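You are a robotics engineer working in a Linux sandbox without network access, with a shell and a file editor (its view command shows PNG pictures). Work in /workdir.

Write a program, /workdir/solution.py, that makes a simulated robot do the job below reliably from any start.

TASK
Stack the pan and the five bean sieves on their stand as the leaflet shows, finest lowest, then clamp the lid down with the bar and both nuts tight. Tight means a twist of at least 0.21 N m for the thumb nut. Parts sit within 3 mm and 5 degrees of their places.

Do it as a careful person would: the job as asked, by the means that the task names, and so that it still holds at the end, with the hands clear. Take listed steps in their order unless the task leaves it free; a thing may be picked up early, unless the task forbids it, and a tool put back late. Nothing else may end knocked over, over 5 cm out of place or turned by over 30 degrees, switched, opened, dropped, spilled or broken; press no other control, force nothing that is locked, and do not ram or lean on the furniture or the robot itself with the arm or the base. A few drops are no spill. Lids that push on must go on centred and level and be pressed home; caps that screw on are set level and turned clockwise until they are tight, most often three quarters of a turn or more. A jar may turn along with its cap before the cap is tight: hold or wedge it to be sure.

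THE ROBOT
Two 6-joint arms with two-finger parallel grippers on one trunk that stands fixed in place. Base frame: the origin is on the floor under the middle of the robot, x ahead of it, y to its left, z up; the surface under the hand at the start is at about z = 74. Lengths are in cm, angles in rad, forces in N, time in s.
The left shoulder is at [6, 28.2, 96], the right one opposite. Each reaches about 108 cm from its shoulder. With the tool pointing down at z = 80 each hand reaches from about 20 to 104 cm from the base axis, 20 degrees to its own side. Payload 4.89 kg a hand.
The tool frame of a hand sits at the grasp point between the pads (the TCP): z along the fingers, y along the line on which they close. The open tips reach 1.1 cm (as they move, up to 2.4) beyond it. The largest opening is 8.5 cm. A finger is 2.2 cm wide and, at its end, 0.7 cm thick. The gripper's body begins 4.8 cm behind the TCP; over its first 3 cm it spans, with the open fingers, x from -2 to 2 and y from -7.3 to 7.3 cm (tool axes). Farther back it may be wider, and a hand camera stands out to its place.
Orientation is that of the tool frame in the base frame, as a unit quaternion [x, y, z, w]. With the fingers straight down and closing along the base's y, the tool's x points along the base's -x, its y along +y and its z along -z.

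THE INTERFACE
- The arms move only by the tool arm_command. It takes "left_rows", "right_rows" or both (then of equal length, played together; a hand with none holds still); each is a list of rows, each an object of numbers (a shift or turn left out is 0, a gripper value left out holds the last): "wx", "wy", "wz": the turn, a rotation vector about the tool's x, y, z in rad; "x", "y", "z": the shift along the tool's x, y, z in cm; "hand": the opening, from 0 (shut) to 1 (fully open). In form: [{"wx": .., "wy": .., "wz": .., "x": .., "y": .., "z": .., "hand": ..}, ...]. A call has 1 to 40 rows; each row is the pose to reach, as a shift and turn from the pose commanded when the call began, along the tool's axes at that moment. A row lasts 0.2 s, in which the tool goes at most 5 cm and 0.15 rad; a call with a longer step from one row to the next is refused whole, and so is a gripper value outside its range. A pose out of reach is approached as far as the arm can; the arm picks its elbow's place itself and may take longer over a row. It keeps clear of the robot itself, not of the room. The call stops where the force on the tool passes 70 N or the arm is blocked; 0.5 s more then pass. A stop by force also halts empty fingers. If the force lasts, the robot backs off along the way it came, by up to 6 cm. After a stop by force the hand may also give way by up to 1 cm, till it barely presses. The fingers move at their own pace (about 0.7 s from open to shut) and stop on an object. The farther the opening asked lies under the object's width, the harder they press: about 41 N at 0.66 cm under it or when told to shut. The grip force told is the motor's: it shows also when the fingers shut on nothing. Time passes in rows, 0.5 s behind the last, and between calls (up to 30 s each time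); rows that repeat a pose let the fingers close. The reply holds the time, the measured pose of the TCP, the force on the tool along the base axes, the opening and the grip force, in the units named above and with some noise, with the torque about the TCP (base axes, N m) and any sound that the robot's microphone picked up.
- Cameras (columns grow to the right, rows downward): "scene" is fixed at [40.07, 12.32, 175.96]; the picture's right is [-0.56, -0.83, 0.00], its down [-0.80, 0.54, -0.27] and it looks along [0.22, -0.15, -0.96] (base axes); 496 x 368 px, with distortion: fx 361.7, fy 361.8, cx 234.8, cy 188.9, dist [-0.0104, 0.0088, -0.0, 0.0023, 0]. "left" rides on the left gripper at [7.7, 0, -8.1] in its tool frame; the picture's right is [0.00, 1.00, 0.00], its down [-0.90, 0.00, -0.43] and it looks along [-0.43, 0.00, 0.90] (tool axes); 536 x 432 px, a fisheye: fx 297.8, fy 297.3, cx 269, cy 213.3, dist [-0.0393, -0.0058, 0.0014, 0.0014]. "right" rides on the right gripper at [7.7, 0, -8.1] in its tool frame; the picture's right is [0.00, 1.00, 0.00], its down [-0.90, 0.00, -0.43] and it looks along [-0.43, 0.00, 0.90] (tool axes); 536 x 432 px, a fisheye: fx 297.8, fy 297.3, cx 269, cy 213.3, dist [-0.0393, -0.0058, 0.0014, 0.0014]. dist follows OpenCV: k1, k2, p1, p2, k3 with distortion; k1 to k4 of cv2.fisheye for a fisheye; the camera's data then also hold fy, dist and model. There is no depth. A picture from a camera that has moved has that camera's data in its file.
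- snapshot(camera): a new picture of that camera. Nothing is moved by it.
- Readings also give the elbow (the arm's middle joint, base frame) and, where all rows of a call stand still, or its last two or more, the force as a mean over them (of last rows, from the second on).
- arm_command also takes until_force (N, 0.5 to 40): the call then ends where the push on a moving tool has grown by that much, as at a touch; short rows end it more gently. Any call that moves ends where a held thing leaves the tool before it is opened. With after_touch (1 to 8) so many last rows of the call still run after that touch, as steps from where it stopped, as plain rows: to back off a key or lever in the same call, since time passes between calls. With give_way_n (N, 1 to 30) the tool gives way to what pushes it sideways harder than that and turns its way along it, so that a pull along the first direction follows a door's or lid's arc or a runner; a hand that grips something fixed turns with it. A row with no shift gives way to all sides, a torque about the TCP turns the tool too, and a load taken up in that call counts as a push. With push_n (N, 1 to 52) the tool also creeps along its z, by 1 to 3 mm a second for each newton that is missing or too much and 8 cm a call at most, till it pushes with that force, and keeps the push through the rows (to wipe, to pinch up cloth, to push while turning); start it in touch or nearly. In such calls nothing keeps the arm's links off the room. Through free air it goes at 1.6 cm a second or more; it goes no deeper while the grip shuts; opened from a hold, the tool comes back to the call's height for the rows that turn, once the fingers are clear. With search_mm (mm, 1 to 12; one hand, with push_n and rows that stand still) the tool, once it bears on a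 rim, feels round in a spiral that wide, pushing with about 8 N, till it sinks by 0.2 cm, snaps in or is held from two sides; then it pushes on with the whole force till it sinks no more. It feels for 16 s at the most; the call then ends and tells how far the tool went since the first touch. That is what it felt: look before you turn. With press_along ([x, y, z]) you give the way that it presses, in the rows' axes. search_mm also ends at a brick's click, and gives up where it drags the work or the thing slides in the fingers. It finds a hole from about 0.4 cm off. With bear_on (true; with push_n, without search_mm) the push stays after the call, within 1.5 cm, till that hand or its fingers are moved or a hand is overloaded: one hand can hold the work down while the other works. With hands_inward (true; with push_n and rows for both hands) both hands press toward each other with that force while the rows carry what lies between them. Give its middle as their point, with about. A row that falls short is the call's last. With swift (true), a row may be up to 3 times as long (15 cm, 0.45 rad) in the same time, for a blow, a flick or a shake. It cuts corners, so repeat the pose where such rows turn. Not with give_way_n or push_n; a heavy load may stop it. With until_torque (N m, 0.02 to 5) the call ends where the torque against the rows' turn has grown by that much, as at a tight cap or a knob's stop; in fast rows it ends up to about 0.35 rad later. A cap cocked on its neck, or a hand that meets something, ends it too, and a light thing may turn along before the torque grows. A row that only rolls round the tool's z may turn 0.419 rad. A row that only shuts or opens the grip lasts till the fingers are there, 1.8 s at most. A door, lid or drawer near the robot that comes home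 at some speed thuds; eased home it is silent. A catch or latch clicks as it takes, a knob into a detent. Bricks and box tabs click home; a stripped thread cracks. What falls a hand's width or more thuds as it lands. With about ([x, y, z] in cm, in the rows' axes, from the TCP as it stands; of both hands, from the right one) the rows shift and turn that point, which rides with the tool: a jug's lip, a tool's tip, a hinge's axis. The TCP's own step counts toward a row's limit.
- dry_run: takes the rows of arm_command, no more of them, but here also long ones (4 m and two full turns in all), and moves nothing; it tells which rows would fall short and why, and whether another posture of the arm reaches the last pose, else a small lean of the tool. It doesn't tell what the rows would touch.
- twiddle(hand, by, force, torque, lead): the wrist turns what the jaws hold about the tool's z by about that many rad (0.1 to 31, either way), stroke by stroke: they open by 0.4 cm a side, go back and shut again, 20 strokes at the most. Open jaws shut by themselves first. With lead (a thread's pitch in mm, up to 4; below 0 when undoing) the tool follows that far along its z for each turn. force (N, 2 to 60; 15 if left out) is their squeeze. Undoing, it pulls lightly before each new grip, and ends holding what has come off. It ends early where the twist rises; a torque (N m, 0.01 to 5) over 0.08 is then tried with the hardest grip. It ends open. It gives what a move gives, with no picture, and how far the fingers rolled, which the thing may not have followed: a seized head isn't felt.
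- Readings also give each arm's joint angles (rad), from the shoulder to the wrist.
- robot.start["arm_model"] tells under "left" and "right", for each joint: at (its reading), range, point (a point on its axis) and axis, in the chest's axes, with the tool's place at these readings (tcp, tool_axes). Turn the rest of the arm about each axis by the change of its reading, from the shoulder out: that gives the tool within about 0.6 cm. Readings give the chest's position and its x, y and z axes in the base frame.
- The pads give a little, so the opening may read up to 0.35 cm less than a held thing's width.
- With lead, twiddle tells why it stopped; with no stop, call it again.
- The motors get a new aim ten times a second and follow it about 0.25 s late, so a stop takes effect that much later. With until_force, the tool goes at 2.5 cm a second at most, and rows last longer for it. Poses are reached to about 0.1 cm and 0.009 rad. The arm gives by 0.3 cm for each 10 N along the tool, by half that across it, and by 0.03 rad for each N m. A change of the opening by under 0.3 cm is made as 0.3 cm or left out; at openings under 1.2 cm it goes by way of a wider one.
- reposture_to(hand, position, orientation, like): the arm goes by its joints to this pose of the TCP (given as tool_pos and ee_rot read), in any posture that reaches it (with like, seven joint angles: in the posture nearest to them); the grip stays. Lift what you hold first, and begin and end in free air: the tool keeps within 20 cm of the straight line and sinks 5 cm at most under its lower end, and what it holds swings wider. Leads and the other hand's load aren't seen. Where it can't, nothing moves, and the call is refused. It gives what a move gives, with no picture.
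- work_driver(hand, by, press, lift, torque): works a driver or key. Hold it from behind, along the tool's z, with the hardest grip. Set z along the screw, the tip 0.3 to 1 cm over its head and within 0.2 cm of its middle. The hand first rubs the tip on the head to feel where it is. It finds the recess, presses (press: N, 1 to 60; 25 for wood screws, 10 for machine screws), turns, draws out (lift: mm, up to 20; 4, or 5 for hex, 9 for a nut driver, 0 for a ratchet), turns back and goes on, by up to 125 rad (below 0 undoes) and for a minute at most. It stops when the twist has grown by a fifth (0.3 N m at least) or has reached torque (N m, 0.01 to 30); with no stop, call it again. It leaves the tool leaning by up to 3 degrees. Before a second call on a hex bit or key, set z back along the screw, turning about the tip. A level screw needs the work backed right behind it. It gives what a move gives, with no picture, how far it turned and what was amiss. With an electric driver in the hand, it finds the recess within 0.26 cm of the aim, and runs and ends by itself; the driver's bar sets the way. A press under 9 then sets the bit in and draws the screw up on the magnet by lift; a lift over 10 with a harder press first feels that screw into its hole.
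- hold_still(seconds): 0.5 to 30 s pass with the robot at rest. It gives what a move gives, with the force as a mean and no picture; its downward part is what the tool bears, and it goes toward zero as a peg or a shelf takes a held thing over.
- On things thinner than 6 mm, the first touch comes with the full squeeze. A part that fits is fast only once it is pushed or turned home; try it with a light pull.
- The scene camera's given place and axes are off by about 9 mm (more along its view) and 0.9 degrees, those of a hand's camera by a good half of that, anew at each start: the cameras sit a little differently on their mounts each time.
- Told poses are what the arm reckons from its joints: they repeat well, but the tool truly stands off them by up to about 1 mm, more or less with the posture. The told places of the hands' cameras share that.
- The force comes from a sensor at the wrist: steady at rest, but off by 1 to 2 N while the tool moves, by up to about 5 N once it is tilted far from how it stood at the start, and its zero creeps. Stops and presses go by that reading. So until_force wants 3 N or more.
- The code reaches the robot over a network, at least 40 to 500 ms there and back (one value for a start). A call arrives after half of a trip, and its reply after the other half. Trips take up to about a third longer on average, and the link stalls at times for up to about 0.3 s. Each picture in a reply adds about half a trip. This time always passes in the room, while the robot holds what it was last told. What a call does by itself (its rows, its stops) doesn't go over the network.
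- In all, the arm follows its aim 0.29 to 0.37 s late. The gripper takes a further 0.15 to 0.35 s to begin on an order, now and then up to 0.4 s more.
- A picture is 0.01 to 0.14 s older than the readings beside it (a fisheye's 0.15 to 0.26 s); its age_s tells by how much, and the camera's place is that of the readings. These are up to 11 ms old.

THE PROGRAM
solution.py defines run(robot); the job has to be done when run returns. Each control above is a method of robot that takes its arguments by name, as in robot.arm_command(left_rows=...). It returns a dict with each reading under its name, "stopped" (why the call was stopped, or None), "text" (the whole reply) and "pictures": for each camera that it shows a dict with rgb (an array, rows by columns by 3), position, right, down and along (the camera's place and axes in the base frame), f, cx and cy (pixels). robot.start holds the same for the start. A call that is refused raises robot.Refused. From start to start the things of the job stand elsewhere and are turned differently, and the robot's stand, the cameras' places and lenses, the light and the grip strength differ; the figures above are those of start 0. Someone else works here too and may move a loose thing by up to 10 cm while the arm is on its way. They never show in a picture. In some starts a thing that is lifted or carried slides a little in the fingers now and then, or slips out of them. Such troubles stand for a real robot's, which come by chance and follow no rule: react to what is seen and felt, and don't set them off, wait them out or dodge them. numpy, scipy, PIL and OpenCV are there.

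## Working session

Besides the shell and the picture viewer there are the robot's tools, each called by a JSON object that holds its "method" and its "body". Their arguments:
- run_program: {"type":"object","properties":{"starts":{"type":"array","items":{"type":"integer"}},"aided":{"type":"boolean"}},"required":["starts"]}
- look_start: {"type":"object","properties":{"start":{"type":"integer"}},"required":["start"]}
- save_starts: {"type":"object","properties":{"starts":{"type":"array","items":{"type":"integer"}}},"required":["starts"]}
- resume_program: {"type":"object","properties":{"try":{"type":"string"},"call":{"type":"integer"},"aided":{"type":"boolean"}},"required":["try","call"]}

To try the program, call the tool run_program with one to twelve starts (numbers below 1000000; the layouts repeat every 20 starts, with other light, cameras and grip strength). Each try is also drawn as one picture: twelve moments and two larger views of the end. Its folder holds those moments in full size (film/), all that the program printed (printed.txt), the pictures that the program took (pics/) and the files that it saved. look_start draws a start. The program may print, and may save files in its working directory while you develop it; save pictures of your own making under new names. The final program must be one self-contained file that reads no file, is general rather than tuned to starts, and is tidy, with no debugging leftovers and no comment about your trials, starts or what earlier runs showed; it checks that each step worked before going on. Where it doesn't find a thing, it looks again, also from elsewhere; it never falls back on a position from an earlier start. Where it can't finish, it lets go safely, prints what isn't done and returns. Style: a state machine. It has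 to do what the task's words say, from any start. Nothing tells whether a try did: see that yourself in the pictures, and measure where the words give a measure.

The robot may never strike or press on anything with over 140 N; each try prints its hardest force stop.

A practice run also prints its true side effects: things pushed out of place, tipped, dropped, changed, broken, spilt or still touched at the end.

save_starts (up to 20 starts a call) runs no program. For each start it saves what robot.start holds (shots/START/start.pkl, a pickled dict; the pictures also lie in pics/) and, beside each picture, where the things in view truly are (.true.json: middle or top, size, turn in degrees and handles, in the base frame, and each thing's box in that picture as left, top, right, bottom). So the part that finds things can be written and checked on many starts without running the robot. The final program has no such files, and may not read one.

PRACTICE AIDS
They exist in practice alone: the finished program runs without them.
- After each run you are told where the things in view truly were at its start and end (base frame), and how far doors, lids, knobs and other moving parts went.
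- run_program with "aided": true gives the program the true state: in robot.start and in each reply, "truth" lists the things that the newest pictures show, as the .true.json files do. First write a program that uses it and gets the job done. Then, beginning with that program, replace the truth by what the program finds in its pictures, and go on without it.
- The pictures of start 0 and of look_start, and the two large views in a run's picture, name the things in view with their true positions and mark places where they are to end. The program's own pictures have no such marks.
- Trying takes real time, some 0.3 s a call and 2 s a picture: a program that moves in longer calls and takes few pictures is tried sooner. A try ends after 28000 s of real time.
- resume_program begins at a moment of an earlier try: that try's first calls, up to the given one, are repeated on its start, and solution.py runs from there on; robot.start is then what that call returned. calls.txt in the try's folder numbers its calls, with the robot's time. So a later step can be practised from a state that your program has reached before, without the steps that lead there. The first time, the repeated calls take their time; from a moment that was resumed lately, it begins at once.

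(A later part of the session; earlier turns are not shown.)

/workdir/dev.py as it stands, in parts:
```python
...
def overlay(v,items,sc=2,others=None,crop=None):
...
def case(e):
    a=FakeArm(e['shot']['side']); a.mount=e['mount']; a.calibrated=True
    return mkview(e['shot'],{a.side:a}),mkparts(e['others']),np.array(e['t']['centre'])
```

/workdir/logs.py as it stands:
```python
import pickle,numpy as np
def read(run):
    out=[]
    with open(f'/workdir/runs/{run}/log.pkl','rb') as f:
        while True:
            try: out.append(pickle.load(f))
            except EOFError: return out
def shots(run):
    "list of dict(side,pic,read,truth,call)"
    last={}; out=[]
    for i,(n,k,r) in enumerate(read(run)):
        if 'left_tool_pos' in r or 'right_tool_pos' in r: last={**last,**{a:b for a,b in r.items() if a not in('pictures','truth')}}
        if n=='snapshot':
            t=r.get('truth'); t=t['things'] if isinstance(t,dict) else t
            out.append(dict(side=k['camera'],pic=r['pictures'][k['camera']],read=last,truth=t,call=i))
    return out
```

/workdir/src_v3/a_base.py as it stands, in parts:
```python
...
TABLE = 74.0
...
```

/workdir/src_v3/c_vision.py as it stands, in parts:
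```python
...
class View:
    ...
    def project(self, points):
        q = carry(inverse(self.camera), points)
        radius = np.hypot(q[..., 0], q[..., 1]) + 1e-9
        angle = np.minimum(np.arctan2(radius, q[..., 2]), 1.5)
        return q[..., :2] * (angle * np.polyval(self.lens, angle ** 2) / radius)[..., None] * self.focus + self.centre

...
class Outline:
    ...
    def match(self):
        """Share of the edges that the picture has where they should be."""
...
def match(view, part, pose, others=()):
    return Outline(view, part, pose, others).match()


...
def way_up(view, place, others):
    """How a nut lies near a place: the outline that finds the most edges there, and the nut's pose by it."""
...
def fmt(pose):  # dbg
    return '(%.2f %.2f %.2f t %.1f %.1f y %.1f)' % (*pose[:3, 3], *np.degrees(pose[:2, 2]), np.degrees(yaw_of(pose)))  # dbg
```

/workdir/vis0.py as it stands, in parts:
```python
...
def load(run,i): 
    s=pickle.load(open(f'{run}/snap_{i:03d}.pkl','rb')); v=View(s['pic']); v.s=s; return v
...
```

```bash
cd /workdir && sed -n 1,380p src/e_job.py
```

```text
# ---------------------------------------------------------------- the job

BENCH = ((26, 100), (-64, 40))                                  # where loose parts are looked for
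DEPTH = {"ring": 3.8, "lid": 4.1, "bar": 2.6, "nut": 2.8}       # height of the TCP over the foot of a gripped part
GIRTH = {"ring": 0.45, "lid": 1.8, "bar": 3.4, "nut": 2.95}     # opening when it is gripped
OPENING = {"ring": 2.05, "lid": 3.6, "bar": 4.3, "nut": 4.2}    # opening on the way down to it
ENTRY = {"ring": SPIGOT, "lid": SPIGOT, "bar": 2.3, "nut": 0.4}  # how far it slides into or over its seat
LEAD = 0.125 / (2 * np.pi)                                      # a nut's advance for each rad
FREE_RUN = 36.0                                                 # rad that a nut turns and is still just clear of the bar
TWIST_AIM, TWIST_LEAST = 0.36, 0.28                             # N m; both leave a margin over the 0.21 asked for
AWKWARD = 12                                                    # cost of a plan above which dragging first is weighed
ATTEMPTS = 7


def lowest(entries):
    return min(entries, key=lambda entry: entry[0])


class Thread:
    """A nut on its rod: the arm that works it, where that arm has its axis, and how far it has run."""

    def __init__(self, arm, axis):
        self.arm, self.axis = arm, axis
        self.turned, self.caught, self.tight, self.seen_home = 0.0, False, False, False

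    def hand(self, heading):
        foot = max(ROD_TOP - ENTRY["nut"] - LEAD * self.turned, BAR_SEAT + BAR_HEIGHT)
        return hand_pose((*self.axis, TABLE + foot + DEPTH["nut"]), heading)


class Job:
    """The state machine: each state is a method that does one step and returns the next state."""

    def __init__(self, robot):
        self.arms = [Arm(robot, "left"), Arm(robot, "right")]
        self.stand, self.bar = stand(), bar()
        self.nuts = [nut("first nut"), nut("second nut")]
        self.layers = [pan(), *(sieve(name, hue) for name, hue in SIEVES.items()), lid()]
        self.order = [*self.layers, self.bar, *self.nuts]
        self.seats = {part: frame((0, 0, PLATE + PITCH * level)) for level, part in enumerate(self.layers)}
        self.seats[self.bar] = frame((0, 0, BAR_SEAT))
        for side, part in zip((-1, 1), self.nuts):
            self.seats[part] = frame((side * ROD, 0, ROD_TOP - ENTRY["nut"]))
        self.placed, self.threads = [], {}
        self.attempts = dict.fromkeys(self.order, 0)
        self.arm, self.part = self.arms[1], self.order[0]
        self.grasp = None               # pose of the hand that takes the part
        self.hold = None                # where the part lies in the tool's frame while it is held
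        self.goal = None                # where the part is to go
        self.release = None             # pose of the hand that puts it there
        self.errand = None              # state that follows once it is gripped
        self.vacated = []               # places on the table that the stacked parts have left free
        self.bumps = []                 # grasps at which the fingers ran into something
        self.blocks = {arm: [] for arm in self.arms}    # grasps at which a link of the arm did
        self.wall = -60.0               # how far to the right the arms may go

    def run(self):
        state = self.survey
        while state is not None:
            print('==', state.__name__, self.part.name, self.arm.side, 't', self.arm.robot.clock, 'call', self.arm.robot.n)  # dbg
            try:
                state = state()
            except (Trouble, self.arm.robot.Refused) as trouble:
                print(f"{self.part.name}: {trouble}")
                self.attempts[self.part] += 1
                if self.attempts[self.part] > ATTEMPTS + 2:
                    break
                state = self.recover if self.attempts[self.part] < ATTEMPTS else self.give_up
        self.report()

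    def report(self):
        undone = [f"the {part.name} is not in place" for part in self.order if part not in self.placed]
        undone += [f"the {part.name} is not tight" for part, thread in self.threads.items() if not thread.tight]
        if undone:
            print("Not done: " + "; ".join(undone) + ".")
        elif not all(thread.seen_home for thread in self.threads.values()):
            print("All is stacked and both nuts are tight, but they were not seen to lie on the bar.")
        else:
            print("Done: pan, sieves and lid are stacked, and the bar is clamped with both nuts tight.")

    # ------------------------------------------------------------ keeping track of things

    def others(self, part=None):
        return [other for other in (self.stand, *self.order) if other is not part and other.pose is not None]

    def unstacked(self, part=None):
        return [other for other in self.others(part) if other not in self.placed]

    def seat(self, part):
        return self.stand.pose @ self.seats[part]

    def on_stack(self, part, pose):
        return apart(pose, self.stand.pose) < ROD + 1 and pose[2, 3] > self.seat(part)[2, 3] - 1

    def put_stand(self, pose):
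        self.stand.pose = pose
        for part in self.placed:
            part.pose = self.seat(part)

    def look(self):
        view = self.arm.look()
        if self.hold is not None:
            self.part.pose = view.hand @ self.hold
        return view

    def find(self, part, views, area=BENCH):
        """Look for a part on the table; sets its pose and returns whether it was found.

        After a mishap it may lie any way up.
        """
        others, spot = self.others(part), fallen_sightings if self.attempts.get(part) else sightings
        best = (0.3 if part.name == "pan" else 0.4, None)
        for view in views:
            own = [other for other in views if other.arm is view.arm and view.arm.calibrated]
            for certainty, pose in spot(view, part, area, others):
                if len(own) > 1:
                    pose = fit(own, part, pose, others, 0.3)
                    certainty *= min(1.0, (agreement(own, part, pose, others) or 0.0) / 0.7) ** 2
                if part.pose is not None and apart(pose, part.pose) < 1.5:
                    certainty += 0.15
                best = max(best, (certainty, pose), key=lambda entry: entry[0])
            if best[0] > 0.55:
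                break
        print('      find', part.name, '%.2f' % best[0], fmt(best[1]) if best[1] is not None else None)  # dbg
        if best[1] is not None:
            part.pose = best[1]
        return best[1] is not None

    def find_near(self, part, view, span=12):
        x, y = part.pose[:2, 3]
        return self.find(part, [view], ((x - span, x + span), (y - span, y + span)))

    def find_on_stack(self, part, view):
        """Look for a part that lies on top of the stack, seated or askew."""
        seat, others = self.seat(part), self.unstacked(part)
        trials = [raised(seat, lift) for lift in (0, ENTRY[part.kind])]
        trials += [seat @ frame(0.5 * UP, 0.1 * direction(k * np.pi / 3)) for k in range(6)]
        pose = best_of(view, part, trials, others, 0.5 if part.kind == "nut" else 2.0)
        found = proof(view, part, pose, others) > 0.6 and pose[2, 3] > seat[2, 3] - 0.5
        print('      on stack', part.name, fmt(inverse(seat) @ pose), proof(view, part, pose, others))  # dbg
        if found:
            part.pose = pose
        return found

    def search(self, part):
        """Look for a part from one place after another, with either hand."""
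        spots = [((x, side * y, 110), heading) for heading in (np.pi, 0.6 * np.pi, 1.4 * np.pi)
                 for x, y in ((64, 14), (68, 34), (46, 30)) for side in (-1, 1)]
        spots.sort(key=lambda spot: (spot[1] != np.pi, (spot[0][1] > 0) != (self.arm.side == "left")))
        if part.pose is not None:
            x, y = part.pose[:2, 3]
            spots.insert(0, ((np.clip(x - 3, 42, 80), np.clip(y, -40, 35), 108), np.pi))
        for position, heading in spots:
            self.use(self.arms[int(position[1] < 0)])
            self.travel(self.arm.within_reach(hand_pose(position, heading)), opening=Arm.OPEN)
            if self.find(part, [self.look()]):
                return
        self.attempts[self.part] += 2
        raise Trouble(f"the {part.name} is nowhere to be seen")

    def watch_stand(self, view):
        """Bring the stand's pose up to date; returns False if the view shows that it has gone."""
        others = self.others(self.stand)
        pose = fit([view], self.stand, self.stand.pose, others, 0.4)
        share = agreement([view], self.stand, pose, others)
        print('      stand', fmt(pose), share)  # dbg
        if share is None:
            return True
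        if share < 0.55:
            before = self.stand.pose
            x, y = before[:2, 3]
            found = sightings(view, self.stand, ((x - 12, x + 12), (y - 12, y + 12)), self.unstacked(self.stand))
            if not found:
                return False
            pose = facing(max(found, key=lambda entry: entry[0])[1], before)
        self.put_stand(pose)
        return True

    def seated(self, view, part, seat, least=0.45):
        others = self.unstacked(part) + [other for other in self.nuts if other in self.placed and other is not part]
        pose = fit([view], part, seat, others, 0.3)
        pose = settle([view], part, pose, others, level_freedom(part) + (0, 0, 0.3, 0.05, 0.05, 0))
        error, share = inverse(seat) @ pose, proof(view, part, pose, others)
        print('      seated', part.name, fmt(error), share)  # dbg
        return (share > least and np.linalg.norm(error[:2, 3]) < 0.4 and abs(error[2, 3]) < 0.35
                and tilt_of(error) < (0.1 if part.kind == "nut" else 0.04))

    # ------------------------------------------------------------ planning

    def clearance(self, arm, pose, part, place):
        """The least gap between the arm and the other parts, on the way down to a part at some place."""
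        others = self.unstacked(part) if self.on_stack(part, place) else self.others(part)
        bodies = [(arm.underside(pose, OPENING[part.kind]), 0.0), *arm.links(pose)]
        if any(points[:, 2].min() - radius < TABLE for points, radius in bodies):
            return 0.0
        return min(gap_to(points, others) - radius for points, radius in bodies)

    def cost(self, arm, pose, part, place):
        """How awkward a pose of the hand is; infinite if it will not do."""
        if not arm.reaches(pose) or arm.right_edge(pose) < self.wall:
            return np.inf
        gap = self.clearance(arm, pose, part, place)
        if gap < 0.2:
            return np.inf
        stretch = arm.posture(raised(pose, 10))[1]
        bumped = sum(np.exp(-(apart(pose, bump) / 3) ** 2 - (2 * np.sin(yaw_of(pose) - yaw_of(bump))) ** 2) for bump in self.bumps)
        bumped += sum(4 * np.exp(-(apart(pose, block) / 6) ** 2) for block in self.blocks[arm])
        return (3 / gap * (gap < 3) + 0.25 * arm.roll_at(pose) ** 2 + 0.03 * stretch + 0.4 * max(0, stretch - 74)
                + 0.4 * max(0, -58 - arm.right_edge(pose)) + 6 * bumped)

    def grasps(self, part, place, makeshift=False):
        """(cost, pose) for the ways to grip a part; makeshift ones serve only to drag it."""
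        headings = np.arange(24) * np.pi / 12 - yaw_of(place) if part.round else (0, np.pi)
        offsets = {"ring": [(0, side * (RING - WALL / 2), 0) for side in (-1, 1)],
                   "bar": [(x, 0, 0) for x in ((0, -4, 4, -7, 7) if makeshift else (0, -2, 2, -4, 4))]}
        leans = (0, -0.3, 0.3, -0.6, 0.6) if makeshift else (0,)
        return [(0.5 * abs(offset[0]) + 5 * abs(lean), place @ hand_pose((DEPTH[part.kind] + 0.4 * makeshift) * UP, heading)
                 @ frame(offset) @ frame(2 * UP, (0, lean, 0)) @ frame(-2 * UP))
                for heading in headings for offset in offsets.get(part.kind, [(0, 0, 0)]) for lean in leans]

    def deliveries(self, arm, part, hold, goal):
        """(cost, pose) for the ways in which a hand can bring a held part to a goal."""
        turn = yaw_of(goal) - heading_and_lean(goal @ inverse(hold))[0]
        turns = turn + np.arange(12) * np.pi / 6 if part.round else (0, np.pi)
        poses = [goal @ frame(turn=angle * UP) @ inverse(hold) for angle in turns]
        return [(self.cost(arm, pose, part, goal), pose) for pose in poses]

    def plan(self, part, place):
        """The best (cost, arm, grasp) for bringing a part from a place to its seat."""
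        best = (np.inf, None, None)
        for arm in self.arms:
            ends = {}
            for extra, grasp in self.grasps(part, place):
                cost = extra + self.cost(arm, grasp, part, place) + 1.5 * (arm is not self.arm)
                if cost < best[0]:
                    hold = inverse(grasp) @ place
                    key = tuple(hold[:2, 3].round(1) + 0.0)
                    if key not in ends:
                        ends[key] = self.deliveries(arm, part, hold, self.seat(part))
                    cost += min(end + 0.4 * abs(arm.roll_at(pose) - arm.roll_at(grasp)) for end, pose in ends[key])
                    best = lowest([best, (cost, arm, grasp)])
        return best

    def plan_drag(self, part):
        """The best (cost, arm, grasp, release) for dragging a part to where it can be taken."""
        cost, arm, grasp = lowest([(extra + self.cost(arm, grasp, part, part.pose), arm, grasp)
                                   for arm in self.arms for extra, grasp in self.grasps(part, part.pose, True)])
        rim, others = carry(part.pose, part.solids[0].rim), self.others(part)
        room = min(0.5, gap_to(rim, others)) - 0.05
        options = [(np.inf, arm, grasp, None)]
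        for way in direction(np.arange(12) * np.pi / 6):
            for distance in range(1, 19):
                shift = distance * way
                place = shifted(part.pose, shift)
                if gap_to(rim + shift, others) < room or np.isinf(self.cost(arm, shifted(grasp, shift), part, place)):
                    break
                if distance % 3 == 0:
                    options.append((cost + self.plan(part, place)[0] + 0.3 * distance, arm, grasp, shifted(grasp, shift)))
        return lowest(options)

    def leaning_grip(self, middle, heading, lean, base):
        """The hand across a nut, leaned about the line on which it closes, with its tips clear of the base."""
        pose = backed(hand_pose(middle, heading) @ frame(turn=(0, lean, 0)), 1.8)
        corner = pose[2, 3] - fingertip(GIRTH["nut"]) * np.cos(lean) - 1.1 * abs(np.sin(lean))
        return raised(pose, max(0.0, base + 0.25 - corner))

    def plan_turn(self, part):
        """The best (cost, arm, grasp, release) for turning a toppled nut by up to a right angle toward upright."""
        middle, axis = carry(part.pose, UP), part.pose[:3, 2]
        base = TABLE + PLATE * (middle[2] > TABLE + PLATE)
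        around = np.arange(12) * np.pi / 6
        ups = around if axis[2] < -0.5 else [np.arctan2(axis[1], axis[0])]      # the side that is to come up
        places = [(max(0.0, 22 - apart(place, self.stand.pose)) + 0.15 * np.linalg.norm(place[:2, 3] - np.mean(BENCH, 1)), place)
                  for place in self.vacated]
        options = [(np.inf, None, None, None)]
        for arm in self.arms:
            for back, start, end in ((0, -0.5, 1.0), (np.pi, 1.0, -0.5)):
                grasps = [(24 * lack, self.leaning_grip(middle, up + back, start + lack * (end - start), base))
                          for up in ups for lack in np.linspace(0, 0.5, 4)]
                first, grasp = lowest([(extra + self.cost(arm, pose, part, part.pose), pose) for extra, pose in grasps])
                for (extra, place), heading in product(places, around):
                    pose = self.leaning_grip(place[:3, 3] + NUT * UP, heading, end, TABLE)
                    options.append((first + extra + self.cost(arm, pose, part, place), arm, grasp, pose))
        return lowest(options)

    def choose(self, part):
        """How to go about a part: (cost, arm, grasp, where the hand goes with it, the state that takes it there)."""
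        if part.kind == "nut" and tilt_of(part.pose) > 1:
            return (*self.plan_turn(part), self.turn_over)
        choice = (*self.plan(part, part.pose), None, self.lift)
        if choice[0] > AWKWARD and not self.on_stack(part, part.pose):
            choice = lowest([choice, (*self.plan_drag(part), self.drag_clear)])
        return choice

    def delivery(self):
        """The pose of the hand that puts the held part at its goal."""
        arm = self.arm
        cost, pose = lowest([(cost + 0.4 * abs(arm.roll_at(pose) - arm.roll), pose)
                             for cost, pose in self.deliveries(arm, self.part, self.hold, self.goal)])
        if np.isinf(cost):
            raise Trouble("the hand cannot bring it to its place")
        return pose

    def aim(self):
        """Correct the delivery pose for the latest goal and hold."""
        turn = heading_and_lean(self.release)[0] - heading_and_lean(self.goal @ inverse(self.hold))[0]
        turn = turn if self.part.round else np.pi * np.round(turn / np.pi)
        self.release = self.goal @ frame(turn=turn * UP) @ inverse(self.hold)

    # ------------------------------------------------------------ moving

    def move(self, *targets, **options):
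        if self.arm.go(*targets, **options):
            raise Trouble(f"the {self.arm.side} arm stopped: {self.arm.stopped}")

    def travel(self, target, **options):
        self.move(*self.arm.route(target), **options)

    def rise(self):
        if self.arm.position[2] < TRAVEL - 0.3:
            self.move(self.arm.within_reach(raised(self.arm.pose, TRAVEL - self.arm.position[2])))

    def park(self, arm):
        rest = hand_pose((40, -46 * arm.sign, 108), np.pi)
        if apart(arm.pose, rest) > 2 and arm.go(*arm.route(rest)):
            raise Trouble(f"the {arm.side} arm stopped: {arm.stopped}")

    def use(self, arm):
        self.park(self.arms[arm is self.arms[0]])
        self.arm = arm

    def overlook_stand(self):
        """A view of the whole stand from above."""
        arm = self.arm
        spot = self.stand.pose[:3, 3] + 5 * unit(self.stand.pose[:3, 1] * np.sign(-self.stand.pose[0, 1]))
        self.travel(arm.within_reach(hand_pose((*spot[:2], TRAVEL + 2), 0.95 * np.pi)), opening=Arm.OPEN)
        view = self.look()
        if not self.watch_stand(view):
            before = self.stand.pose
            self.search(self.stand)
            self.put_stand(facing(self.stand.pose, before))
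            raise Trouble("the stand has moved")
        return view

    def gripping(self):
        girth = GIRTH[self.part.kind]
        return girth - 0.3 < self.arm.width < girth + 0.5

    def check_hold(self):
        """Look at the held part, note where it lies in the fingers, and return the view."""
        view = self.look()
        hold = in_hand(view, self.part, self.hold) if self.gripping() else None
        if hold is None:
            raise Trouble("it is not in the hand as it should be")
        self.hold, self.part.pose = hold, view.hand @ hold
        return view

    def let_go(self):
        if self.hold is not None:
            self.part.pose = self.arm.pose @ self.hold
        self.arm.grip(OPENING[self.part.kind])
        self.hold = None

    # ------------------------------------------------------------ states: finding and taking

    def survey(self):
        """Look over the bench with both hands, and let each measure its camera round the stand."""
        views = []
        for x, y, z in ((54, 26, 114), (70, 30, 108)):
            routes = [arm.route(hand_pose((x, -arm.sign * y, z), np.pi)) for arm in self.arms]
            if go_together(self.arms, routes, Arm.OPEN):
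                raise Trouble("the arms stopped on their way to look round")
            views += [arm.look() for arm in self.arms]
        if not self.find(self.stand, views):
            self.search(self.stand)
        for arm in self.arms:
            self.use(arm)
            spot = self.stand.pose[:2, 3] + 7 * unit(arm.base[:2] - self.stand.pose[:2, 3])
            ahead = np.pi + arm.posture(hand_pose((*spot, TRAVEL), np.pi))[0]
            for turn, back, z in ((-1.7, 0, 104), (-0.6, 5, 112), (0.6, 0, 104), (1.7, 2, 108)):
```

```bash
cd /workdir && sed -n 381,750p src/e_job.py
```

```text
                self.travel(arm.within_reach(hand_pose((spot[0] - back, spot[1], z), ahead + turn)))
                views.insert(0, arm.look())
            self.measure_camera([view for view in views if view.arm is arm])
        for part in sorted(self.order, key=lambda part: part.name == "pan"):
            if part.pose is None:
                self.find(part, views)
        if all(part.pose is not None for part in self.nuts):
            self.pair_nuts()
        self.wall = min(self.wall, *(part.pose[1, 3] - 20 for part in self.others()))
        return self.approach

    def pair_nuts(self):
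        """The nut nearer to the stand goes first, and on the rod that is farther from the other nut."""
        first, second = self.nuts
        first.pose, second.pose = sorted((first.pose, second.pose), key=lambda pose: apart(pose, self.stand.pose))
        if apart(self.seat(first), second.pose) < apart(self.seat(second), second.pose):
            self.seats[first], self.seats[second] = self.seats[second], self.seats[first]

    def measure_camera(self, views):
        arm, marks = self.arm, []
        for part in (self.stand, *self.layers[1:-1], self.bar):
            if self.find(part, views) if part.pose is None else any(self.find_near(part, view, 3) for view in views):
                marks.append(part)
        if self.stand in marks:
            for part, pose in zip(marks, calibrate(arm, views, marks, self.others)):
                part.pose = pose
            arm.calibrated = (agreement(views[:4], self.stand, self.stand.pose, self.others(self.stand)) or 0) > 0.6
        print('      mount', arm.side, arm.mount.round(4), [part.name for part in marks], fmt(self.stand.pose))  # dbg
        if not arm.calibrated:
            arm.mount, self.stand.pose = np.zeros(6), None
            raise Trouble(f"the {arm.side} camera could not be measured")

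    def approach(self):
        """Go over the next part until it is seen to lie where the grasp was planned."""
        part = self.part = next(part for part in self.order if part not in self.placed)
        if self.attempts[part] >= ATTEMPTS:
            return self.give_up
        if part.pose is None:
            self.search(part)
        for _ in range(5):
            planned = part.pose
            cost, arm, grasp, self.release, self.errand = self.choose(part)
            if np.isinf(cost):
                raise Trouble("no hand can get at it")
            self.use(arm)
            self.travel(arm.within_reach(raised(backed(grasp, 3), 6)), opening=OPENING[part.kind])
            view = self.look()
            if not (self.on_stack(part, planned) and self.find_on_stack(part, view) or self.find_near(part, view)):
                self.search(part)
                continue
            part.pose = facing(part.pose, planned, part.round)
            self.grasp = part.pose @ inverse(planned) @ grasp
            print('      grasp', arm.side, fmt(self.grasp), 'cost %.1f' % cost, 'moved %.2f' % apart(self.grasp, grasp), 'gap %.2f' % self.clearance(arm, self.grasp, part, part.pose), self.errand.__name__, self.release is not None and fmt(self.release))  # dbg
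            if (apart(self.grasp, grasp) < 1.2 and np.abs(self.grasp - grasp)[:3, :3].max() < 0.15
                    and self.clearance(arm, self.grasp, part, part.pose) > 0.1):
                return self.take
        raise Trouble("it does not stay where it is seen")

    def take(self):
        """Go down and grip the part."""
        arm, near = self.arm, backed(self.grasp, 3)
        self.move(raised(near, 3), near, speed=2.5)
        if arm.touch(self.grasp, speed=0.5):
            (self.blocks[arm] if "blocked" in arm.stopped else self.bumps).append(self.grasp)
            raise Trouble("the arm met something on the way down")
        arm.grip(0)
        print('      grip', arm.width, arm.force, fmt(arm.pose))  # dbg
        if not self.gripping():
            raise Trouble("the fingers did not close on it")
        return self.errand

    def lift(self):
        """See how the part lies in the fingers, and take it up."""
        arm, part = self.arm, self.part
        hold = inverse(arm.pose) @ part.pose
        hold[:2, 3] = (inverse(self.grasp) @ part.pose)[:2, 3]
        view = self.look()
        if part.kind == "nut" and self.attempts[part] and tilt_of(way_up(view, (arm.pose @ hold)[:3, 3], ())[1]) > 1:
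            raise Trouble("it is the wrong way up")
        self.hold = in_hand(view, part, hold)
        if self.hold is None:
            raise Trouble("it is not between the fingers as it should be")
        if part.kind != "nut" and part.pose[2, 3] < TABLE + 0.1:
            self.vacated.append(part.pose)
        self.move(raised(self.grasp, 2), speed=1.0)
        return self.sight

    def drag_clear(self):
        """Drag the gripped part over the table to where there is room to take it."""
        shift = (self.release - self.grasp)[:3, 3] * (1, 1, 0)
        if self.arm.touch(shifted(self.grasp, shift), force=12, speed=0.5):
            raise Trouble("it caught on something while it was dragged")
        self.part.pose = shifted(self.part.pose, shift)
        self.let_go()
        self.attempts[self.part] += 1
        return self.approach

    def turn_over(self):
        """Lay the gripped nut down on a free place, turned toward standing on its foot."""
        self.part.pose = self.release @ inverse(self.grasp) @ self.part.pose
        self.move(raised(self.grasp, 2), speed=1.0)
        self.travel(raised(self.release, 2), speed=3.5)
        self.arm.touch(raised(self.release, -1), speed=0.25)
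        print('      laid', fmt(self.arm.pose), fmt(self.release), self.arm.width, self.arm.force)  # dbg
        self.let_go()
        self.move(backed(self.arm.pose, 3), speed=1.0)
        self.attempts[self.part] += 1
        return self.locate

    # ------------------------------------------------------------ states: stacking

    def sight(self):
        """Bring the camera over the place where the part goes, and measure that place."""
        arm, part = self.arm, self.part
        for _ in range(3):
            self.goal = self.seat(part)
            self.release = self.delivery()
            inward = np.sign(self.release[:3, 1] @ (arm.base - self.release[:3, 3]))
            beside = {"lid": (-7.5, 0, 0), "bar": (-5, 11 * inward, 0)}.get(part.kind, (-3, 0, 0))
            spot = self.release @ frame(beside)
            self.travel(arm.within_reach(raised(spot, TRAVEL - spot[2, 3])), speed=3.5)
            view, before = self.check_hold(), self.stand.pose
            if self.watch_stand(view) and apart(before, self.stand.pose) < 1.5:
                self.goal = self.measure_seat(view)
                return self.lower
        raise Trouble("the stand is not where it was")

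    def measure_seat(self, view):
        """Where the part has to go, by the rod that it goes over or the part that it will rest on."""
        part, seat = self.part, self.seat(self.part)
        if part.kind == "nut":
            mark, expected, others = rod_tip(), raised(seat, ENTRY["nut"]), [part]
        elif self.placed:
            mark = self.placed[-1]
            expected, others = mark.pose, self.unstacked()
        else:
            return seat
        pose = fit([view], mark, expected, others, 0.3)
        off = pose[:3, 3] - expected[:3, 3]
        print('      mark', mark.name, fmt(pose), agreement([view], mark, pose, others), 'off', off.round(2))  # dbg
        if (agreement([view], mark, pose, others) or 0) < 0.55:
            return seat
        if part.kind == "bar":
            return shifted(seat, off / 2)
        return shifted(seat, off - unit(off) * min(0.04 * (part.kind != "nut"), np.linalg.norm(off)))

    def shortfall(self):
        """How far the held part is above its goal."""
        return (self.arm.pose @ self.hold - self.goal)[2, 3]

    def lower(self):
        """Lower the part on to its seat and feel that it gets all the way down; if not, try a little aside."""
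        arm, part = self.arm, self.part
        entry = ENTRY[part.kind]
        play = min(0.4, 0.6 * entry)
        self.aim()
        self.move(*arm.route(raised(self.release, entry + 3.5), arm.position[2]), speed=3.5)
        for aside in (np.zeros(3), np.zeros(3), *(0.2 * direction(np.array([0, 2, 4, 1, 3, 5]) * np.pi / 3))):
            self.check_hold()
            self.aim()
            target = shifted(self.release, aside)
            self.move(raised(target, entry + 2), raised(target, entry + 0.6), speed=1.2)
            touched = arm.touch(raised(target, -0.7), speed=0.25)
            print('      touched', touched, 'short %.2f' % self.shortfall(), (arm.pose - target)[:2, 3].round(2), arm.force)  # dbg
            if not self.gripping():
                raise Trouble("it slipped from the fingers")
            if not touched:
                raise Trouble("there is nothing under it")
            if self.shortfall() > play:
                self.check_hold()
            if self.shortfall() <= play:
                return {"bar": self.bed_in, "nut": self.mount_nut}.get(part.kind, self.inspect)
            self.move(raised(arm.pose, 1.5), speed=1.0)
        raise Trouble("it does not go down on to its seat")

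    def bed_in(self):
        """Stir the bar under a light push, so that it does not hang on the rods just short of the lid."""
        stir = [row(frame(shift)) for shift in 0.15 * direction(np.arange(16) * np.pi / 4)]
        self.arm.send([*stir, row(), row()], push_n=5)
        print('      bedded short %.2f' % self.shortfall(), self.arm.force)  # dbg
        return self.inspect

    def inspect(self):
        """Let go, and see from above that the part has stayed on its seat."""
        self.let_go()
        self.rise()
        view = self.look()
        self.watch_stand(view)
        if not self.seated(view, self.part, self.seat(self.part)):
            raise Trouble("it does not sit right")
        return self.accept

    def accept(self):
        self.placed.append(self.part)
        self.put_stand(self.stand.pose)
        return self.approach

    # ------------------------------------------------------------ states: the nuts

    def mount_nut(self):
        """The nut stands on the tip of its rod: give it its first turn, unless it lies askew in the fingers."""
        arm, hold = self.arm, self.hold
        self.threads[self.part] = Thread(arm, carry(arm.pose, hold[:3, 3] * (1, 0, 1))[:2])
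        self.hold = None
        self.accept()
        if np.linalg.norm(heading_and_lean(arm.pose)[1]) < 0.04:
            self.catch(hold[0, 3])
        else:
            self.leave_nut()
        return self.start_thread

    def catch(self, pivot=0.0):
        """Turn the gripped nut under a light push, then pull to feel whether the thread holds it."""
        arm, thread = self.arm, self.threads[self.part]
        angle = min(2.6, Arm.ROLL - arm.roll)
        arm.spin(angle, 0, step=0.14, pivot=pivot, push_n=6)
        low = arm.position[2]
        print('      pushed', angle, arm.position, arm.force, arm.twist)  # dbg
        arm.send([row(frame(-lift * UP)) for lift in (0.2, 0.4, 0.55, 0.55, 0.55)])
        print('      pull', arm.position[2] - low, arm.force, arm.width)  # dbg
        if self.gripping() and arm.position[2] - low < 0.15:
            thread.caught, thread.turned = True, angle
        arm.send([row(frame(0.4 * UP))] * 2)

    def wind_back(self):
        """Bring the open hand round the nut, with the wrist at the start of its range; returns the pose to grip in."""
        thread = self.threads[self.part]
        self.use(thread.arm)
        arm = self.arm
        pose = thread.hand(np.pi + arm.posture(thread.hand(0))[0] + Arm.ROLL - 0.05)
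        if np.linalg.norm(arm.position - pose[:3, 3]) < 1:
            arm.spin(0.05 - Arm.ROLL - arm.roll, OPENING["nut"])
        else:
            self.travel(raised(pose, 3), opening=OPENING["nut"])
            arm.touch(pose, speed=0.5)
        if arm.stopped:
            raise Trouble("the fingers met something beside it")
        return pose

    def check_nut(self):
        """The fingers have to be on the nut; if it has left its rod, it is a loose part again."""
        if not self.gripping():
            self.placed.remove(self.part)
            del self.threads[self.part]
            raise Trouble("it is not on its rod")

    def start_thread(self):
        """Take the nut afresh and turn it until its thread has caught."""
        for _ in range(5):
            if self.threads[self.part].caught:
                return self.run_down
            start = self.wind_back()
            self.arm.spin(0, 0, start=start)
            self.check_nut()
            self.catch()
        raise Trouble("its thread does not catch")

    def leave_nut(self):
        self.let_go()
        self.rise()

    def run_down(self):
        """Spin the nut on, stroke by stroke, to just over the bar, so that the bar stays level."""
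        thread = self.threads[self.part]
        while thread.turned < FREE_RUN - 0.5:
            start = self.wind_back()
            arm, unloaded = self.arm, self.arm.force
            angle = min(2 * Arm.ROLL - 0.1, FREE_RUN - thread.turned)
            if arm.spin(angle, GIRTH["nut"] - 0.4, LEAD * angle, start=start):
                raise Trouble(f"the {arm.side} arm stopped: {arm.stopped}")
            self.check_nut()
            thread.turned += angle
            thread.axis = thread.axis + np.clip(0.025 * (arm.force - unloaded)[:2], -0.15, 0.15)
            print('      stroke %.2f %.2f' % (angle, thread.turned), thread.axis.round(2), unloaded, arm.force, arm.twist, arm.width)  # dbg
        if len(self.threads) == len(self.nuts):
            return self.tighten
        self.leave_nut()
        return self.approach

    def twist_nut(self):
        """Turn the nut slowly with the hardest grip; returns whether it twice stood the twist aimed at.

        Where the fingers slip over its ribs before that, the next stroke aims lower.
        """
        stood = 0
        for aim in np.linspace(TWIST_AIM, TWIST_LEAST, 4):
            start = self.wind_back()
            arm, zero = self.arm, self.arm.twist
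            arm.spin(0, 0, start=start)
            self.check_nut()
            while arm.roll < Arm.ROLL - 0.3:
                angle, rise = min(1.4, Arm.ROLL - arm.roll), max(0.05, aim - (arm.twist - zero))
                if arm.spin(angle, 0, step=0.04, until_torque=rise):
                    if "torque" not in arm.stopped:
                        raise Trouble(f"the {arm.side} arm stopped: {arm.stopped}")
                    stood += 1
                print('      twist aim %.2f rise %.2f roll %.2f twist %.2f zero %.2f' % (aim, rise, arm.roll, arm.twist - zero, zero), stood, arm.force, arm.width)  # dbg
                if stood == 2:
                    return True
        return False

    def tighten(self):
        """Tighten the nuts in turn, try the one done first again, and see that each lies on the bar."""
        for self.part in (self.nuts[1], *self.nuts):
            thread = self.threads[self.part]
            thread.tight = self.twist_nut()
            if not thread.tight:
                raise Trouble("it does not come tight")
            self.leave_nut()
            seat = self.seat(self.part)
            thread.seen_home = self.seated(self.look(), self.part, raised(seat, TABLE + BAR_SEAT + BAR_HEIGHT - seat[2, 3]))
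        return self.finish

    def finish(self):
        for arm in self.arms:
            self.park(arm)

    # ------------------------------------------------------------ states: after a mishap

    def recover(self):
        """Get the hand clear, and go on from what is known of the part."""
        self.arm.rest()
        if not all(arm.calibrated for arm in self.arms):
            return self.survey
        if self.hold is not None and self.gripping():
            return self.sight if self.attempts[self.part] % 2 else self.set_down
        self.let_go()
        self.rise()
        return self.start_thread if self.part in self.threads else self.locate

    def put_back(self):
        """Put the held part down where it was taken."""
        self.travel(raised(self.grasp, 4), speed=3.5)
        self.arm.touch(raised(self.grasp, -0.5), speed=0.4)

    def set_down(self):
        self.put_back()
        self.let_go()
        self.rise()
        return self.locate

    def locate(self):
        """Find the part again, on the stack or on the table."""
        part = self.part
        if part.pose is not None and apart(part.pose, self.stand.pose) < 14 and part.kind != "nut":
            view = self.overlook_stand()
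            if self.seated(view, part, self.seat(part), 0.55):
                return self.accept
            if self.find_on_stack(part, view):
                return self.approach
        self.search(part)
        return self.approach

    def give_up(self):
        if self.hold is not None and self.gripping():
            self.put_back()
        self.let_go()
        return self.finish


def run(robot):
    Job(robot).run()
```

```bash
cd /workdir && cat t25.py t26.py dev.py mkcases.py mock.py; ls cases | head -50; ls cases | wc -l; cat t24.py
```

```text
from dev import *
import io,contextlib,pickle
from multiprocessing import Pool
def work(f):
  out=[]
  for e in pickle.load(open(f,'rb')):
    t=e['t']
    if 'nut' not in t['name'] or t['tilt'] not in (0,1,90,180): continue
    v,O,c=case(e); buf=io.StringIO()
    with contextlib.redirect_stdout(buf): line,pose=way_up(v,np.r_[c[0]+.1,c[1]-.1,TABLE+2*(c[2]>76.2)],O)
    ev=np.array(buf.getvalue().split()[-18:],float); tilt=round(np.degrees(tilt_of(pose)))
    ok=abs(tilt-t['tilt'])<5; dy=0; k=ev.argmax()
    if ok and tilt==90: dy=np.degrees(wrap(np.arctan2(pose[1,2],pose[0,2])-np.radians(t['yaw'])+np.pi/2))
    rival=max(ev[j] for j in range(18) if j!=k and not(j>1 and k>1 and abs(wrap((j-k)*np.pi/8))<1.5))
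    out.append('%s c%d t%d d%.0f -> t%d dyaw %.0f match %.2f ev %d rival %d err %.2f %s'%(e['run'][9:],e['call'],t['tilt'],e['d'],tilt,dy,line.match(),ev[k],rival,np.linalg.norm(carry(pose,.8*UP)-c),'' if ok else 'WRONG'))
  return out
if __name__=='__main__':
    with Pool(2) as p:
        for r in p.imap(work,sorted(glob.glob('cases/*.pkl'))): print('\n'.join(r),flush=True)
from dev import *
import pickle,io,contextlib
W=[('020_start1026',413),('020_start1024',465),('020_start1039',434),('019_start1019',346),('019_start1019',324),('020_start1029',504),('019_start1014',342),('019_start1005',442)]
T=[]
for run,call in W:
    e=[e for e in pickle.load(open(f'cases/{run}.pkl','rb')) if e['call']==call and e['t']['tilt']>5][0]
    v,O,c=case(e)
    with contextlib.redirect_stdout(io.StringIO()): line,pose=way_up(v,np.r_[c[0]+.1,c[1]-.1,TABLE],O)
    u=v.project(c[None])[0].astype(int); print(run,call,u,v.image.shape)
    im=overlay(v,[(line.part,line.pose)],6,O,(u[0]-33,u[1]-33,u[0]+33,u[1]+33)); T.append(cv2.resize(im,(396,396)))
cv2.imwrite('v/a.png',np.vstack([np.hstack(T[:4]),np.hstack(T[4:])]))
import numpy as np,cv2,time
np.set_printoptions(suppress=True,linewidth=220,precision=3)
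from logs import *; from mont import mont
import glob,os
for _f in sorted(glob.glob('/workdir/src/[a-h]_*.py')): exec(compile(open(_f).read(),_f,'exec'))
class FakeArm:
    def __init__(s,side): s.side=side; s.mount=np.zeros(6); s.calibrated=False
def mkview(s,arms):
    side=s.get('side') or s['cam']; a=arms[side]; r=s['read']
    a.pose=frame(r[side+'_tool_pos'],Rotation.from_quat(r[side+'_ee_rot']).as_rotvec()); a.width=r[side+'_width']
    v=View(s['pic'],a); v.rgb=s['pic']['rgb']; v.s=s; v.side=side; return v
def mkparts(truth):
    out=[]
    for t in truth:
        n=t['name']; p=None
        if 'stand' in n and 'sieve' in n: p=stand()
        elif 'pan' in n: p=pan()
        elif 'lid' in n: p=lid()
        elif 'sieve' in n and n.split()[0] in SIEVES: p=sieve(n.split()[0],SIEVES[n.split()[0]])
        elif 'clamp bar' in n: p=bar()
        elif 'thumb nut' in n: p=nut('nut')
        if p: p.pose=upright(*t['centre'][:2],t['foot_top_z'][0],np.radians(t['yaw'])); p.true=p.pose.copy(); out.append(p)
    return out
def alltruth(S):
    T={}
    for s in S:
        for t in s['truth'] or []: T.setdefault((t['name'],round(t['centre'][0]),round(t['centre'][1])),t)
    return list(T.values())
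def overlay(v,items,sc=2,others=None,crop=None):
    im=cv2.resize(v.rgb[...,::-1].copy(),None,fx=sc,fy=sc,interpolation=cv2.INTER_CUBIC)
    for part,pose in items:
        l=Outline(v,part,pose,[p for p in (others or []) if p is not part])
        if not l.count: continue
        o,f=l.offsets(2.5)
        for u,g in zip(l.pixels,(f>.03)&(abs(o)<1)):
            cv2.circle(im,tuple(np.round(((u+.5)*sc-.5)*16).astype(int)),14,(0,255,0) if g else (255,0,255),-1,cv2.LINE_AA,4)
    if crop: im=im[crop[1]*sc:crop[3]*sc,crop[0]*sc:crop[2]*sc]
    return im
RUNS=['007_start%d'%i for i in(1,2,3,7,10,12,15,16)]

def old(run,idx,arms): return [mkview(pickle.load(open('/workdir/runs/%s/snap_%03d.pkl'%(run,i),'rb')),arms) for i in idx]
def case(e):
    a=FakeArm(e['shot']['side']); a.mount=e['mount']; a.calibrated=True
    return mkview(e['shot'],{a.side:a}),mkparts(e['others']),np.array(e['t']['centre'])
# extract light-weight cases (fallen nuts, tilted rings) from logs, one run at a time
from t16 import *
import sys,pickle,gc
os.makedirs('cases',exist_ok=True)
for run in sys.argv[1:]:
    arms=cal(run if not run.startswith('018') else '017_start52'); seen={}
    for s in shots(run):
        if s['side']=='scene' or not s['truth'] or (s['call']<25 and not run.startswith('018')): continue
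        v=mkview(s,arms); P=parts_of(s['truth'])
        for p in P:
            t=p.t; c=np.array(t['centre']); d=np.linalg.norm(c-v.camera[:3,3])
            if p.kind in('stand','bar') or c[2]>80 or d>48 or d<15: continue
            if p.kind!='nut' and t['tilt']<5: continue
            O=[q for q in P if q is not p and q.t['tilt']<5 and q.t['centre'][2]<95 and np.linalg.norm(np.array(q.t['centre'])-v.hand[:3,3])>7]
            if not v.shows(c[None]+0.8*UP,O)[0] or v.arm.width<2.0 or abs(v.arm.width-2.93)<.2 or abs(v.arm.width-3.4)<.1: continue
            l=seen.setdefault((p.name,t['tilt'],round(c[0]),round(c[1])),[])
            eye=v.camera[:3,3]
            if all(np.linalg.norm(eye-e['eye'])>3 for e in l) and (t['tilt']>5 or d<25):
                l.append(dict(run=run,d=d,call=s['call'],shot=s,eye=eye,t=t,others=[q.t for q in O],mount=arms[s['side']].mount))
    out=[e for k,l in seen.items() for e in sorted(l,key=lambda e:e['d'])[:5 if k[1]>5 else 1]]
    pickle.dump(out,open(f'cases/{run}.pkl','wb')); print(run,len(out),flush=True); del seen,out; gc.collect()
import sys
from dev import *
import lay
class Mock:
    class Refused(Exception): pass
    def __init__(s,i):
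        s.start=pickle.load(open(f'shots/{i}/start.pkl','rb')); s.clock=0; s.n=0; s.arms={a:Arm(s,a) for a in('left','right')}; s.w={'left':8.5,'right':8.5}; s.J=None; s.tw=0
    def reply(s,stopped=None):
        r={'stopped':stopped}; s.n+=1
        for k,a in s.arms.items():
            r[k+'_tool_pos']=a.pose[:3,3]; r[k+'_ee_rot']=Rotation.from_matrix(a.pose[:3,:3]).as_quat(); r[k+'_width']=s.w[k]
            r[k+'_wrist_force']=[0,0,0]; r[k+'_torque']=[0,0,s.tw]; r[k+'_joint angles']=[0]*6+[a.sign*a.roll_at(a.pose)]
        return r
    def hold_still(s,seconds): s.clock+=seconds+.6; return s.reply()
    def arm_command(s,**k):
        stop=None; J=s.J; t0=s.tw; s.tw=0
        for side,a in s.arms.items():
            rows=k.get(side+'_rows')
            if not rows: continue
            assert len(rows)<=40,len(rows); p0=a.pose; prev=np.eye(4)
            for r in rows:
                st=frame([r[x] for x in'xyz'],[r['w'+x] for x in'xyz']); d=inverse(prev)@st; prev=st; w=Rotation.from_matrix(d[:3,:3]).as_rotvec()
                assert np.linalg.norm(d[:3,3])<=5 and (np.linalg.norm(w)<=.15 or (np.linalg.norm(w[:2])<1e-3 and abs(w[2])<.419)),(d,w)
                if 'hand' in r: assert 0<=r['hand']<=1; s.w[side]=max(r['hand']*8.5,GIRTH[J.part.kind])
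                th=J.threads.get(J.part)
                if th and len(rows)==5 and rows[-1]['z']==-0.55: continue
                if th and len(rows)==2 and rows[-1]['z']==0.4: continue
                a.pose=p0@st; s.clock+=.2
                if abs(a.roll_at(a.pose))>2.96: print('ROLL',a.roll_at(a.pose))
                if a.posture(a.pose)[1]>81.2: print('STRETCH',a.posture(a.pose)[1])
                if th and s.w[side]<3:
                    th.real=getattr(th,'real',0)+w[2]; s.tw=max(0,.3*(th.real-38.5))
                    if 'until_torque' in k and s.tw-t0>k['until_torque']: stop='torque'; break
                if 'until_force' in k and J.hold is not None and (a.pose@J.hold)[2,3]<J.goal[2,3]: stop='touch'; break
        s.clock+=.7; return s.reply(stop)
for i in map(int,sys.argv[1:]):
    R=Mock(i); J=R.J=Job(R); P=mkparts(lay.layout(i)); nuts=[p for p in P if p.name=='nut']
    T={p:(nuts.pop() if p.kind=='nut' else [q for q in P if q.name==p.name][0]).pose for p in [J.stand]+J.order}
    def find(part,*a):
        if part.pose is None: part.pose=T[part]
        return True
    J.find=find; J.watch_stand=lambda v:True; J.seated=lambda *a:True
    Arm.look=lambda a:type('V',(),dict(hand=a.pose.copy(),arm=a))
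    import dev; dev.in_hand=lambda v,p,e:e; dev.calibrate=lambda a,v,m,o:[p.pose for p in m]; dev.agreement=lambda *a:1; dev.fit=lambda v,p,pose,*a:pose
    J.run(); print(R.clock,R.n)
016_start0.pkl
016_start10.pkl
016_start3.pkl
016_start4.pkl
018_start52.pkl
019_start1001.pkl
019_start1002.pkl
019_start1005.pkl
019_start1008.pkl
019_start1012.pkl
019_start1014.pkl
019_start1017.pkl
019_start1019.pkl
020_start1023.pkl
020_start1024.pkl
020_start1026.pkl
020_start1027.pkl
020_start1029.pkl
020_start1030.pkl
020_start1034.pkl
020_start1039.pkl
21
from dev import *
import sys,io,contextlib,lay
class Replay:
    class Refused(Exception): pass
    def __init__(s,run): s.L=read(run); s.start=s.L[0][2]; s.n=0; s.clock=0
    def __getattr__(s,name):
        def call(**k):
            s.n+=1; assert s.L[s.n][0]==name,(s.n,name); return s.L[s.n][2]
        return call
def surveyed(run):
    J=Job(Replay(run))
    with contextlib.redirect_stdout(io.StringIO()): J.survey()
    return J
def one(run):
    J=surveyed(run); P=mkparts(lay.layout(int(run.split('start')[1])%20)); s=run
    for p in [J.stand]+J.order:
        if p.pose is None: s+=' %s:None'%p.name; continue
        e=min(apart(p.pose,q.pose) for q in P if q.kind==p.kind and (p.kind=='nut' or q.name==p.name))
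        s+=' %s:%.2f'%(p.name[:3],e)
    return s+' maxx %.1f'%max(p.pose[0,3] for p in J.others())
if __name__=='__main__':
    from multiprocessing import Pool
    for s in Pool(2).map(one,['020_start%d'%i for i in (1023,1024,1026,1027,1029,1030,1034,1039)]): print(s)
```

```bash
cd /workdir && time python3 t25.py > o25_a.txt; wc -l o25_a.txt; awk '{for(i=1;i<=NF;i++) if($i=="match") m=$(i+1); if(m<0.68|| /WRONG/) print}' o25_a.txt; echo; awk '{for(i=1;i<=NF;i++) if($i=="dyaw") d=$(i+1); if((d>12&&d<168)||(d<-12&&d>-168)) print}' o25_a.txt
```

```text
189 o25_a.txt
0 c341 t90 d39 -> t90 dyaw -177 match 0.65 ev 28 rival 21 err 0.19 
0 c450 t90 d38 -> t90 dyaw -4 match 0.59 ev 24 rival 13 err 0.11 
0 c453 t90 d41 -> t90 dyaw -30 match 0.54 ev 20 rival 19 err 0.26 
0 c476 t90 d41 -> t90 dyaw 10 match 0.56 ev 22 rival 18 err 0.14 
0 c504 t90 d42 -> t90 dyaw -4 match 0.65 ev 24 rival 22 err 0.11 
0 c456 t90 d43 -> t90 dyaw -4 match 0.59 ev 24 rival 18 err 0.13 
10 c86 t90 d42 -> t90 dyaw -61 match 0.51 ev 18 rival 14 err 0.59 
10 c452 t90 d44 -> t90 dyaw -178 match 0.62 ev 24 rival 19 err 0.09 
3 c39 t0 d21 -> t0 dyaw 0 match 0.44 ev 10 rival 8 err 0.06 
3 c58 t0 d21 -> t0 dyaw 0 match 0.46 ev 11 rival 9 err 0.07 
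3 c118 t0 d21 -> t0 dyaw 0 match 0.58 ev 17 rival 10 err 0.04 
4 c129 t0 d20 -> t0 dyaw 0 match 0.65 ev 21 rival 11 err 0.13 
52 c20 t90 d42 -> t90 dyaw 8 match 0.60 ev 22 rival 16 err 0.20 
1001 c322 t180 d45 -> t180 dyaw 0 match 0.66 ev 30 rival 28 err 0.23 
1001 c342 t90 d42 -> t90 dyaw 1 match 0.58 ev 23 rival 21 err 0.18 
1001 c441 t180 d47 -> t180 dyaw 0 match 0.65 ev 30 rival 29 err 0.27 
1001 c457 t90 d42 -> t90 dyaw 5 match 0.62 ev 26 rival 22 err 0.19 
1005 c407 t180 d41 -> t0 dyaw 0 match 0.85 ev 31 rival 28 err 0.17 WRONG
1005 c442 t90 d19 -> t90 dyaw 180 match 0.57 ev 22 rival 10 err 0.13 
1005 c434 t90 d41 -> t90 dyaw -178 match 0.57 ev 22 rival 18 err 0.16 
1012 c39 t0 d20 -> t90 dyaw 0 match 0.32 ev 5 rival 3 err 0.90 WRONG
1012 c365 t90 d42 -> t90 dyaw 167 match 0.64 ev 27 rival 13 err 0.09 
1014 c60 t0 d23 -> t90 dyaw 0 match 0.35 ev 6 rival 5 err 1.03 WRONG
1014 c342 t180 d22 -> t0 dyaw 0 match 0.62 ev 19 rival 18 err 0.16 WRONG
1019 c324 t180 d20 -> t180 dyaw 0 match 0.46 ev 16 rival 9 err 0.13 
1019 c317 t180 d43 -> t90 dyaw 0 match 0.71 ev 29 rival 28 err 0.68 WRONG
1019 c346 t90 d20 -> t90 dyaw -179 match 0.55 ev 21 rival 15 err 0.38 
1019 c343 t90 d41 -> t90 dyaw -1 match 0.62 ev 26 rival 14 err 0.06 
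1023 c562 t180 d47 -> t90 dyaw 0 match 0.69 ev 26 rival 26 err 0.72 WRONG
1024 c39 t0 d20 -> t0 dyaw 0 match 0.40 ev 8 rival 8 err 0.10 
1024 c330 t180 d47 -> t90 dyaw 0 match 0.76 ev 30 rival 28 err 0.66 WRONG
1024 c404 t90 d42 -> t90 dyaw 2 match 0.61 ev 23 rival 13 err 0.14 
1024 c465 t90 d21 -> t90 dyaw -175 match 0.51 ev 16 rival 14 err 0.12 
1026 c413 t90 d21 -> t90 dyaw 0 match 0.48 ev 14 rival 10 err 0.13 
1029 c397 t180 d45 -> t90 dyaw 0 match 0.79 ev 33 rival 30 err 0.69 WRONG
1029 c504 t180 d22 -> t180 dyaw 0 match 0.55 ev 22 rival 19 err 0.13 
1039 c434 t90 d22 -> t90 dyaw -178 match 0.48 ev 16 rival 15 err 0.48 

0 c453 t90 d41 -> t90 dyaw -30 match 0.54 ev 20 rival 19 err 0.26 
10 c86 t90 d42 -> t90 dyaw -61 match 0.51 ev 18 rival 14 err 0.59 
1012 c365 t90 d42 -> t90 dyaw 167 match 0.64 ev 27 rival 13 err 0.09 
real	1m54.956s
user	3m48.118s
sys	0m0.208s
```

```bash
cd /workdir && cat > t27.py <<'E'
from dev import *
import pickle,io,contextlib,sys
W=[('020_start1026',413),('020_start1024',465),('020_start1039',434),('019_start1019',346),('019_start1005',442),('019_start1019',324),('020_start1029',504),('019_start1014',342),('019_start1012',39),('019_start1014',60),('020_start1024',39),('016_start3',39)]
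T=[]
for run,call in W:
    E=[e for e in pickle.load(open(f'cases/{run}.pkl','rb')) if e['call']==call and 'nut' in e['t']['name']]
    e=max(E,key=lambda e:(e['t']['tilt'],-e['d']))
    v,O,c=case(e)
    with contextlib.redirect_stdout(io.StringIO()): line,pose=way_up(v,np.r_[c[0]+.1,c[1]-.1,TABLE],O)
    u=v.project(c[None])[0].astype(int); print(run,call,u,'%.2f'%line.match(),fmt(pose))
    im=overlay(v,[(line.part,line.pose)],6,O,(u[0]-30,u[1]-30,u[0]+30,u[1]+30)); T.append(cv2.resize(im,(360,360)))
cv2.imwrite('v/a.png',np.vstack([np.hstack(T[:4]),np.hstack(T[4:8]),np.hstack(T[8:])]))
E
python3 t27.py
```

```text
020_start1026 413 [277 264] 0.48 (69.58 -31.33 75.46 t 57.3 0.3 y 0.3)
020_start1024 465 [263 257] 0.51 (70.21 -23.94 75.46 t 57.1 5.1 y 5.1)
020_start1039 434 [268 244] 0.48 (74.47 -26.66 75.46 t -57.3 -2.0 y -178.0)
019_start1019 346 [267 252] 0.55 (74.37 -26.34 75.46 t -57.3 -0.9 y -179.1)
019_start1005 442 [261 224] 0.57 (79.10 -28.47 75.46 t 57.3 -0.2 y -0.2)
019_start1019 324 [265 290] 0.46 (56.20 -25.83 75.60 t 0.0 0.0 y 180.0)
020_start1029 504 [258 271] 0.55 (61.57 -16.91 75.60 t 0.0 0.0 y 180.0)
019_start1014 342 [269 278] 0.62 (63.77 1.10 74.00 t 0.0 0.0 y 0.0)
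019_start1012 39 [299  73] 0.32 (62.45 -30.74 75.46 t 53.2 21.3 y 21.9)
019_start1014 60 [365 143] 0.35 (52.43 -30.98 75.46 t -44.1 -36.5 y -140.4)
020_start1024 39 [306  97] 0.40 (60.39 -20.56 74.00 t 0.0 0.0 y 0.0)
016_start3 39 [188  90] 0.87 (64.68 -28.75 74.00 t 0.0 0.0 y 0.0)
```

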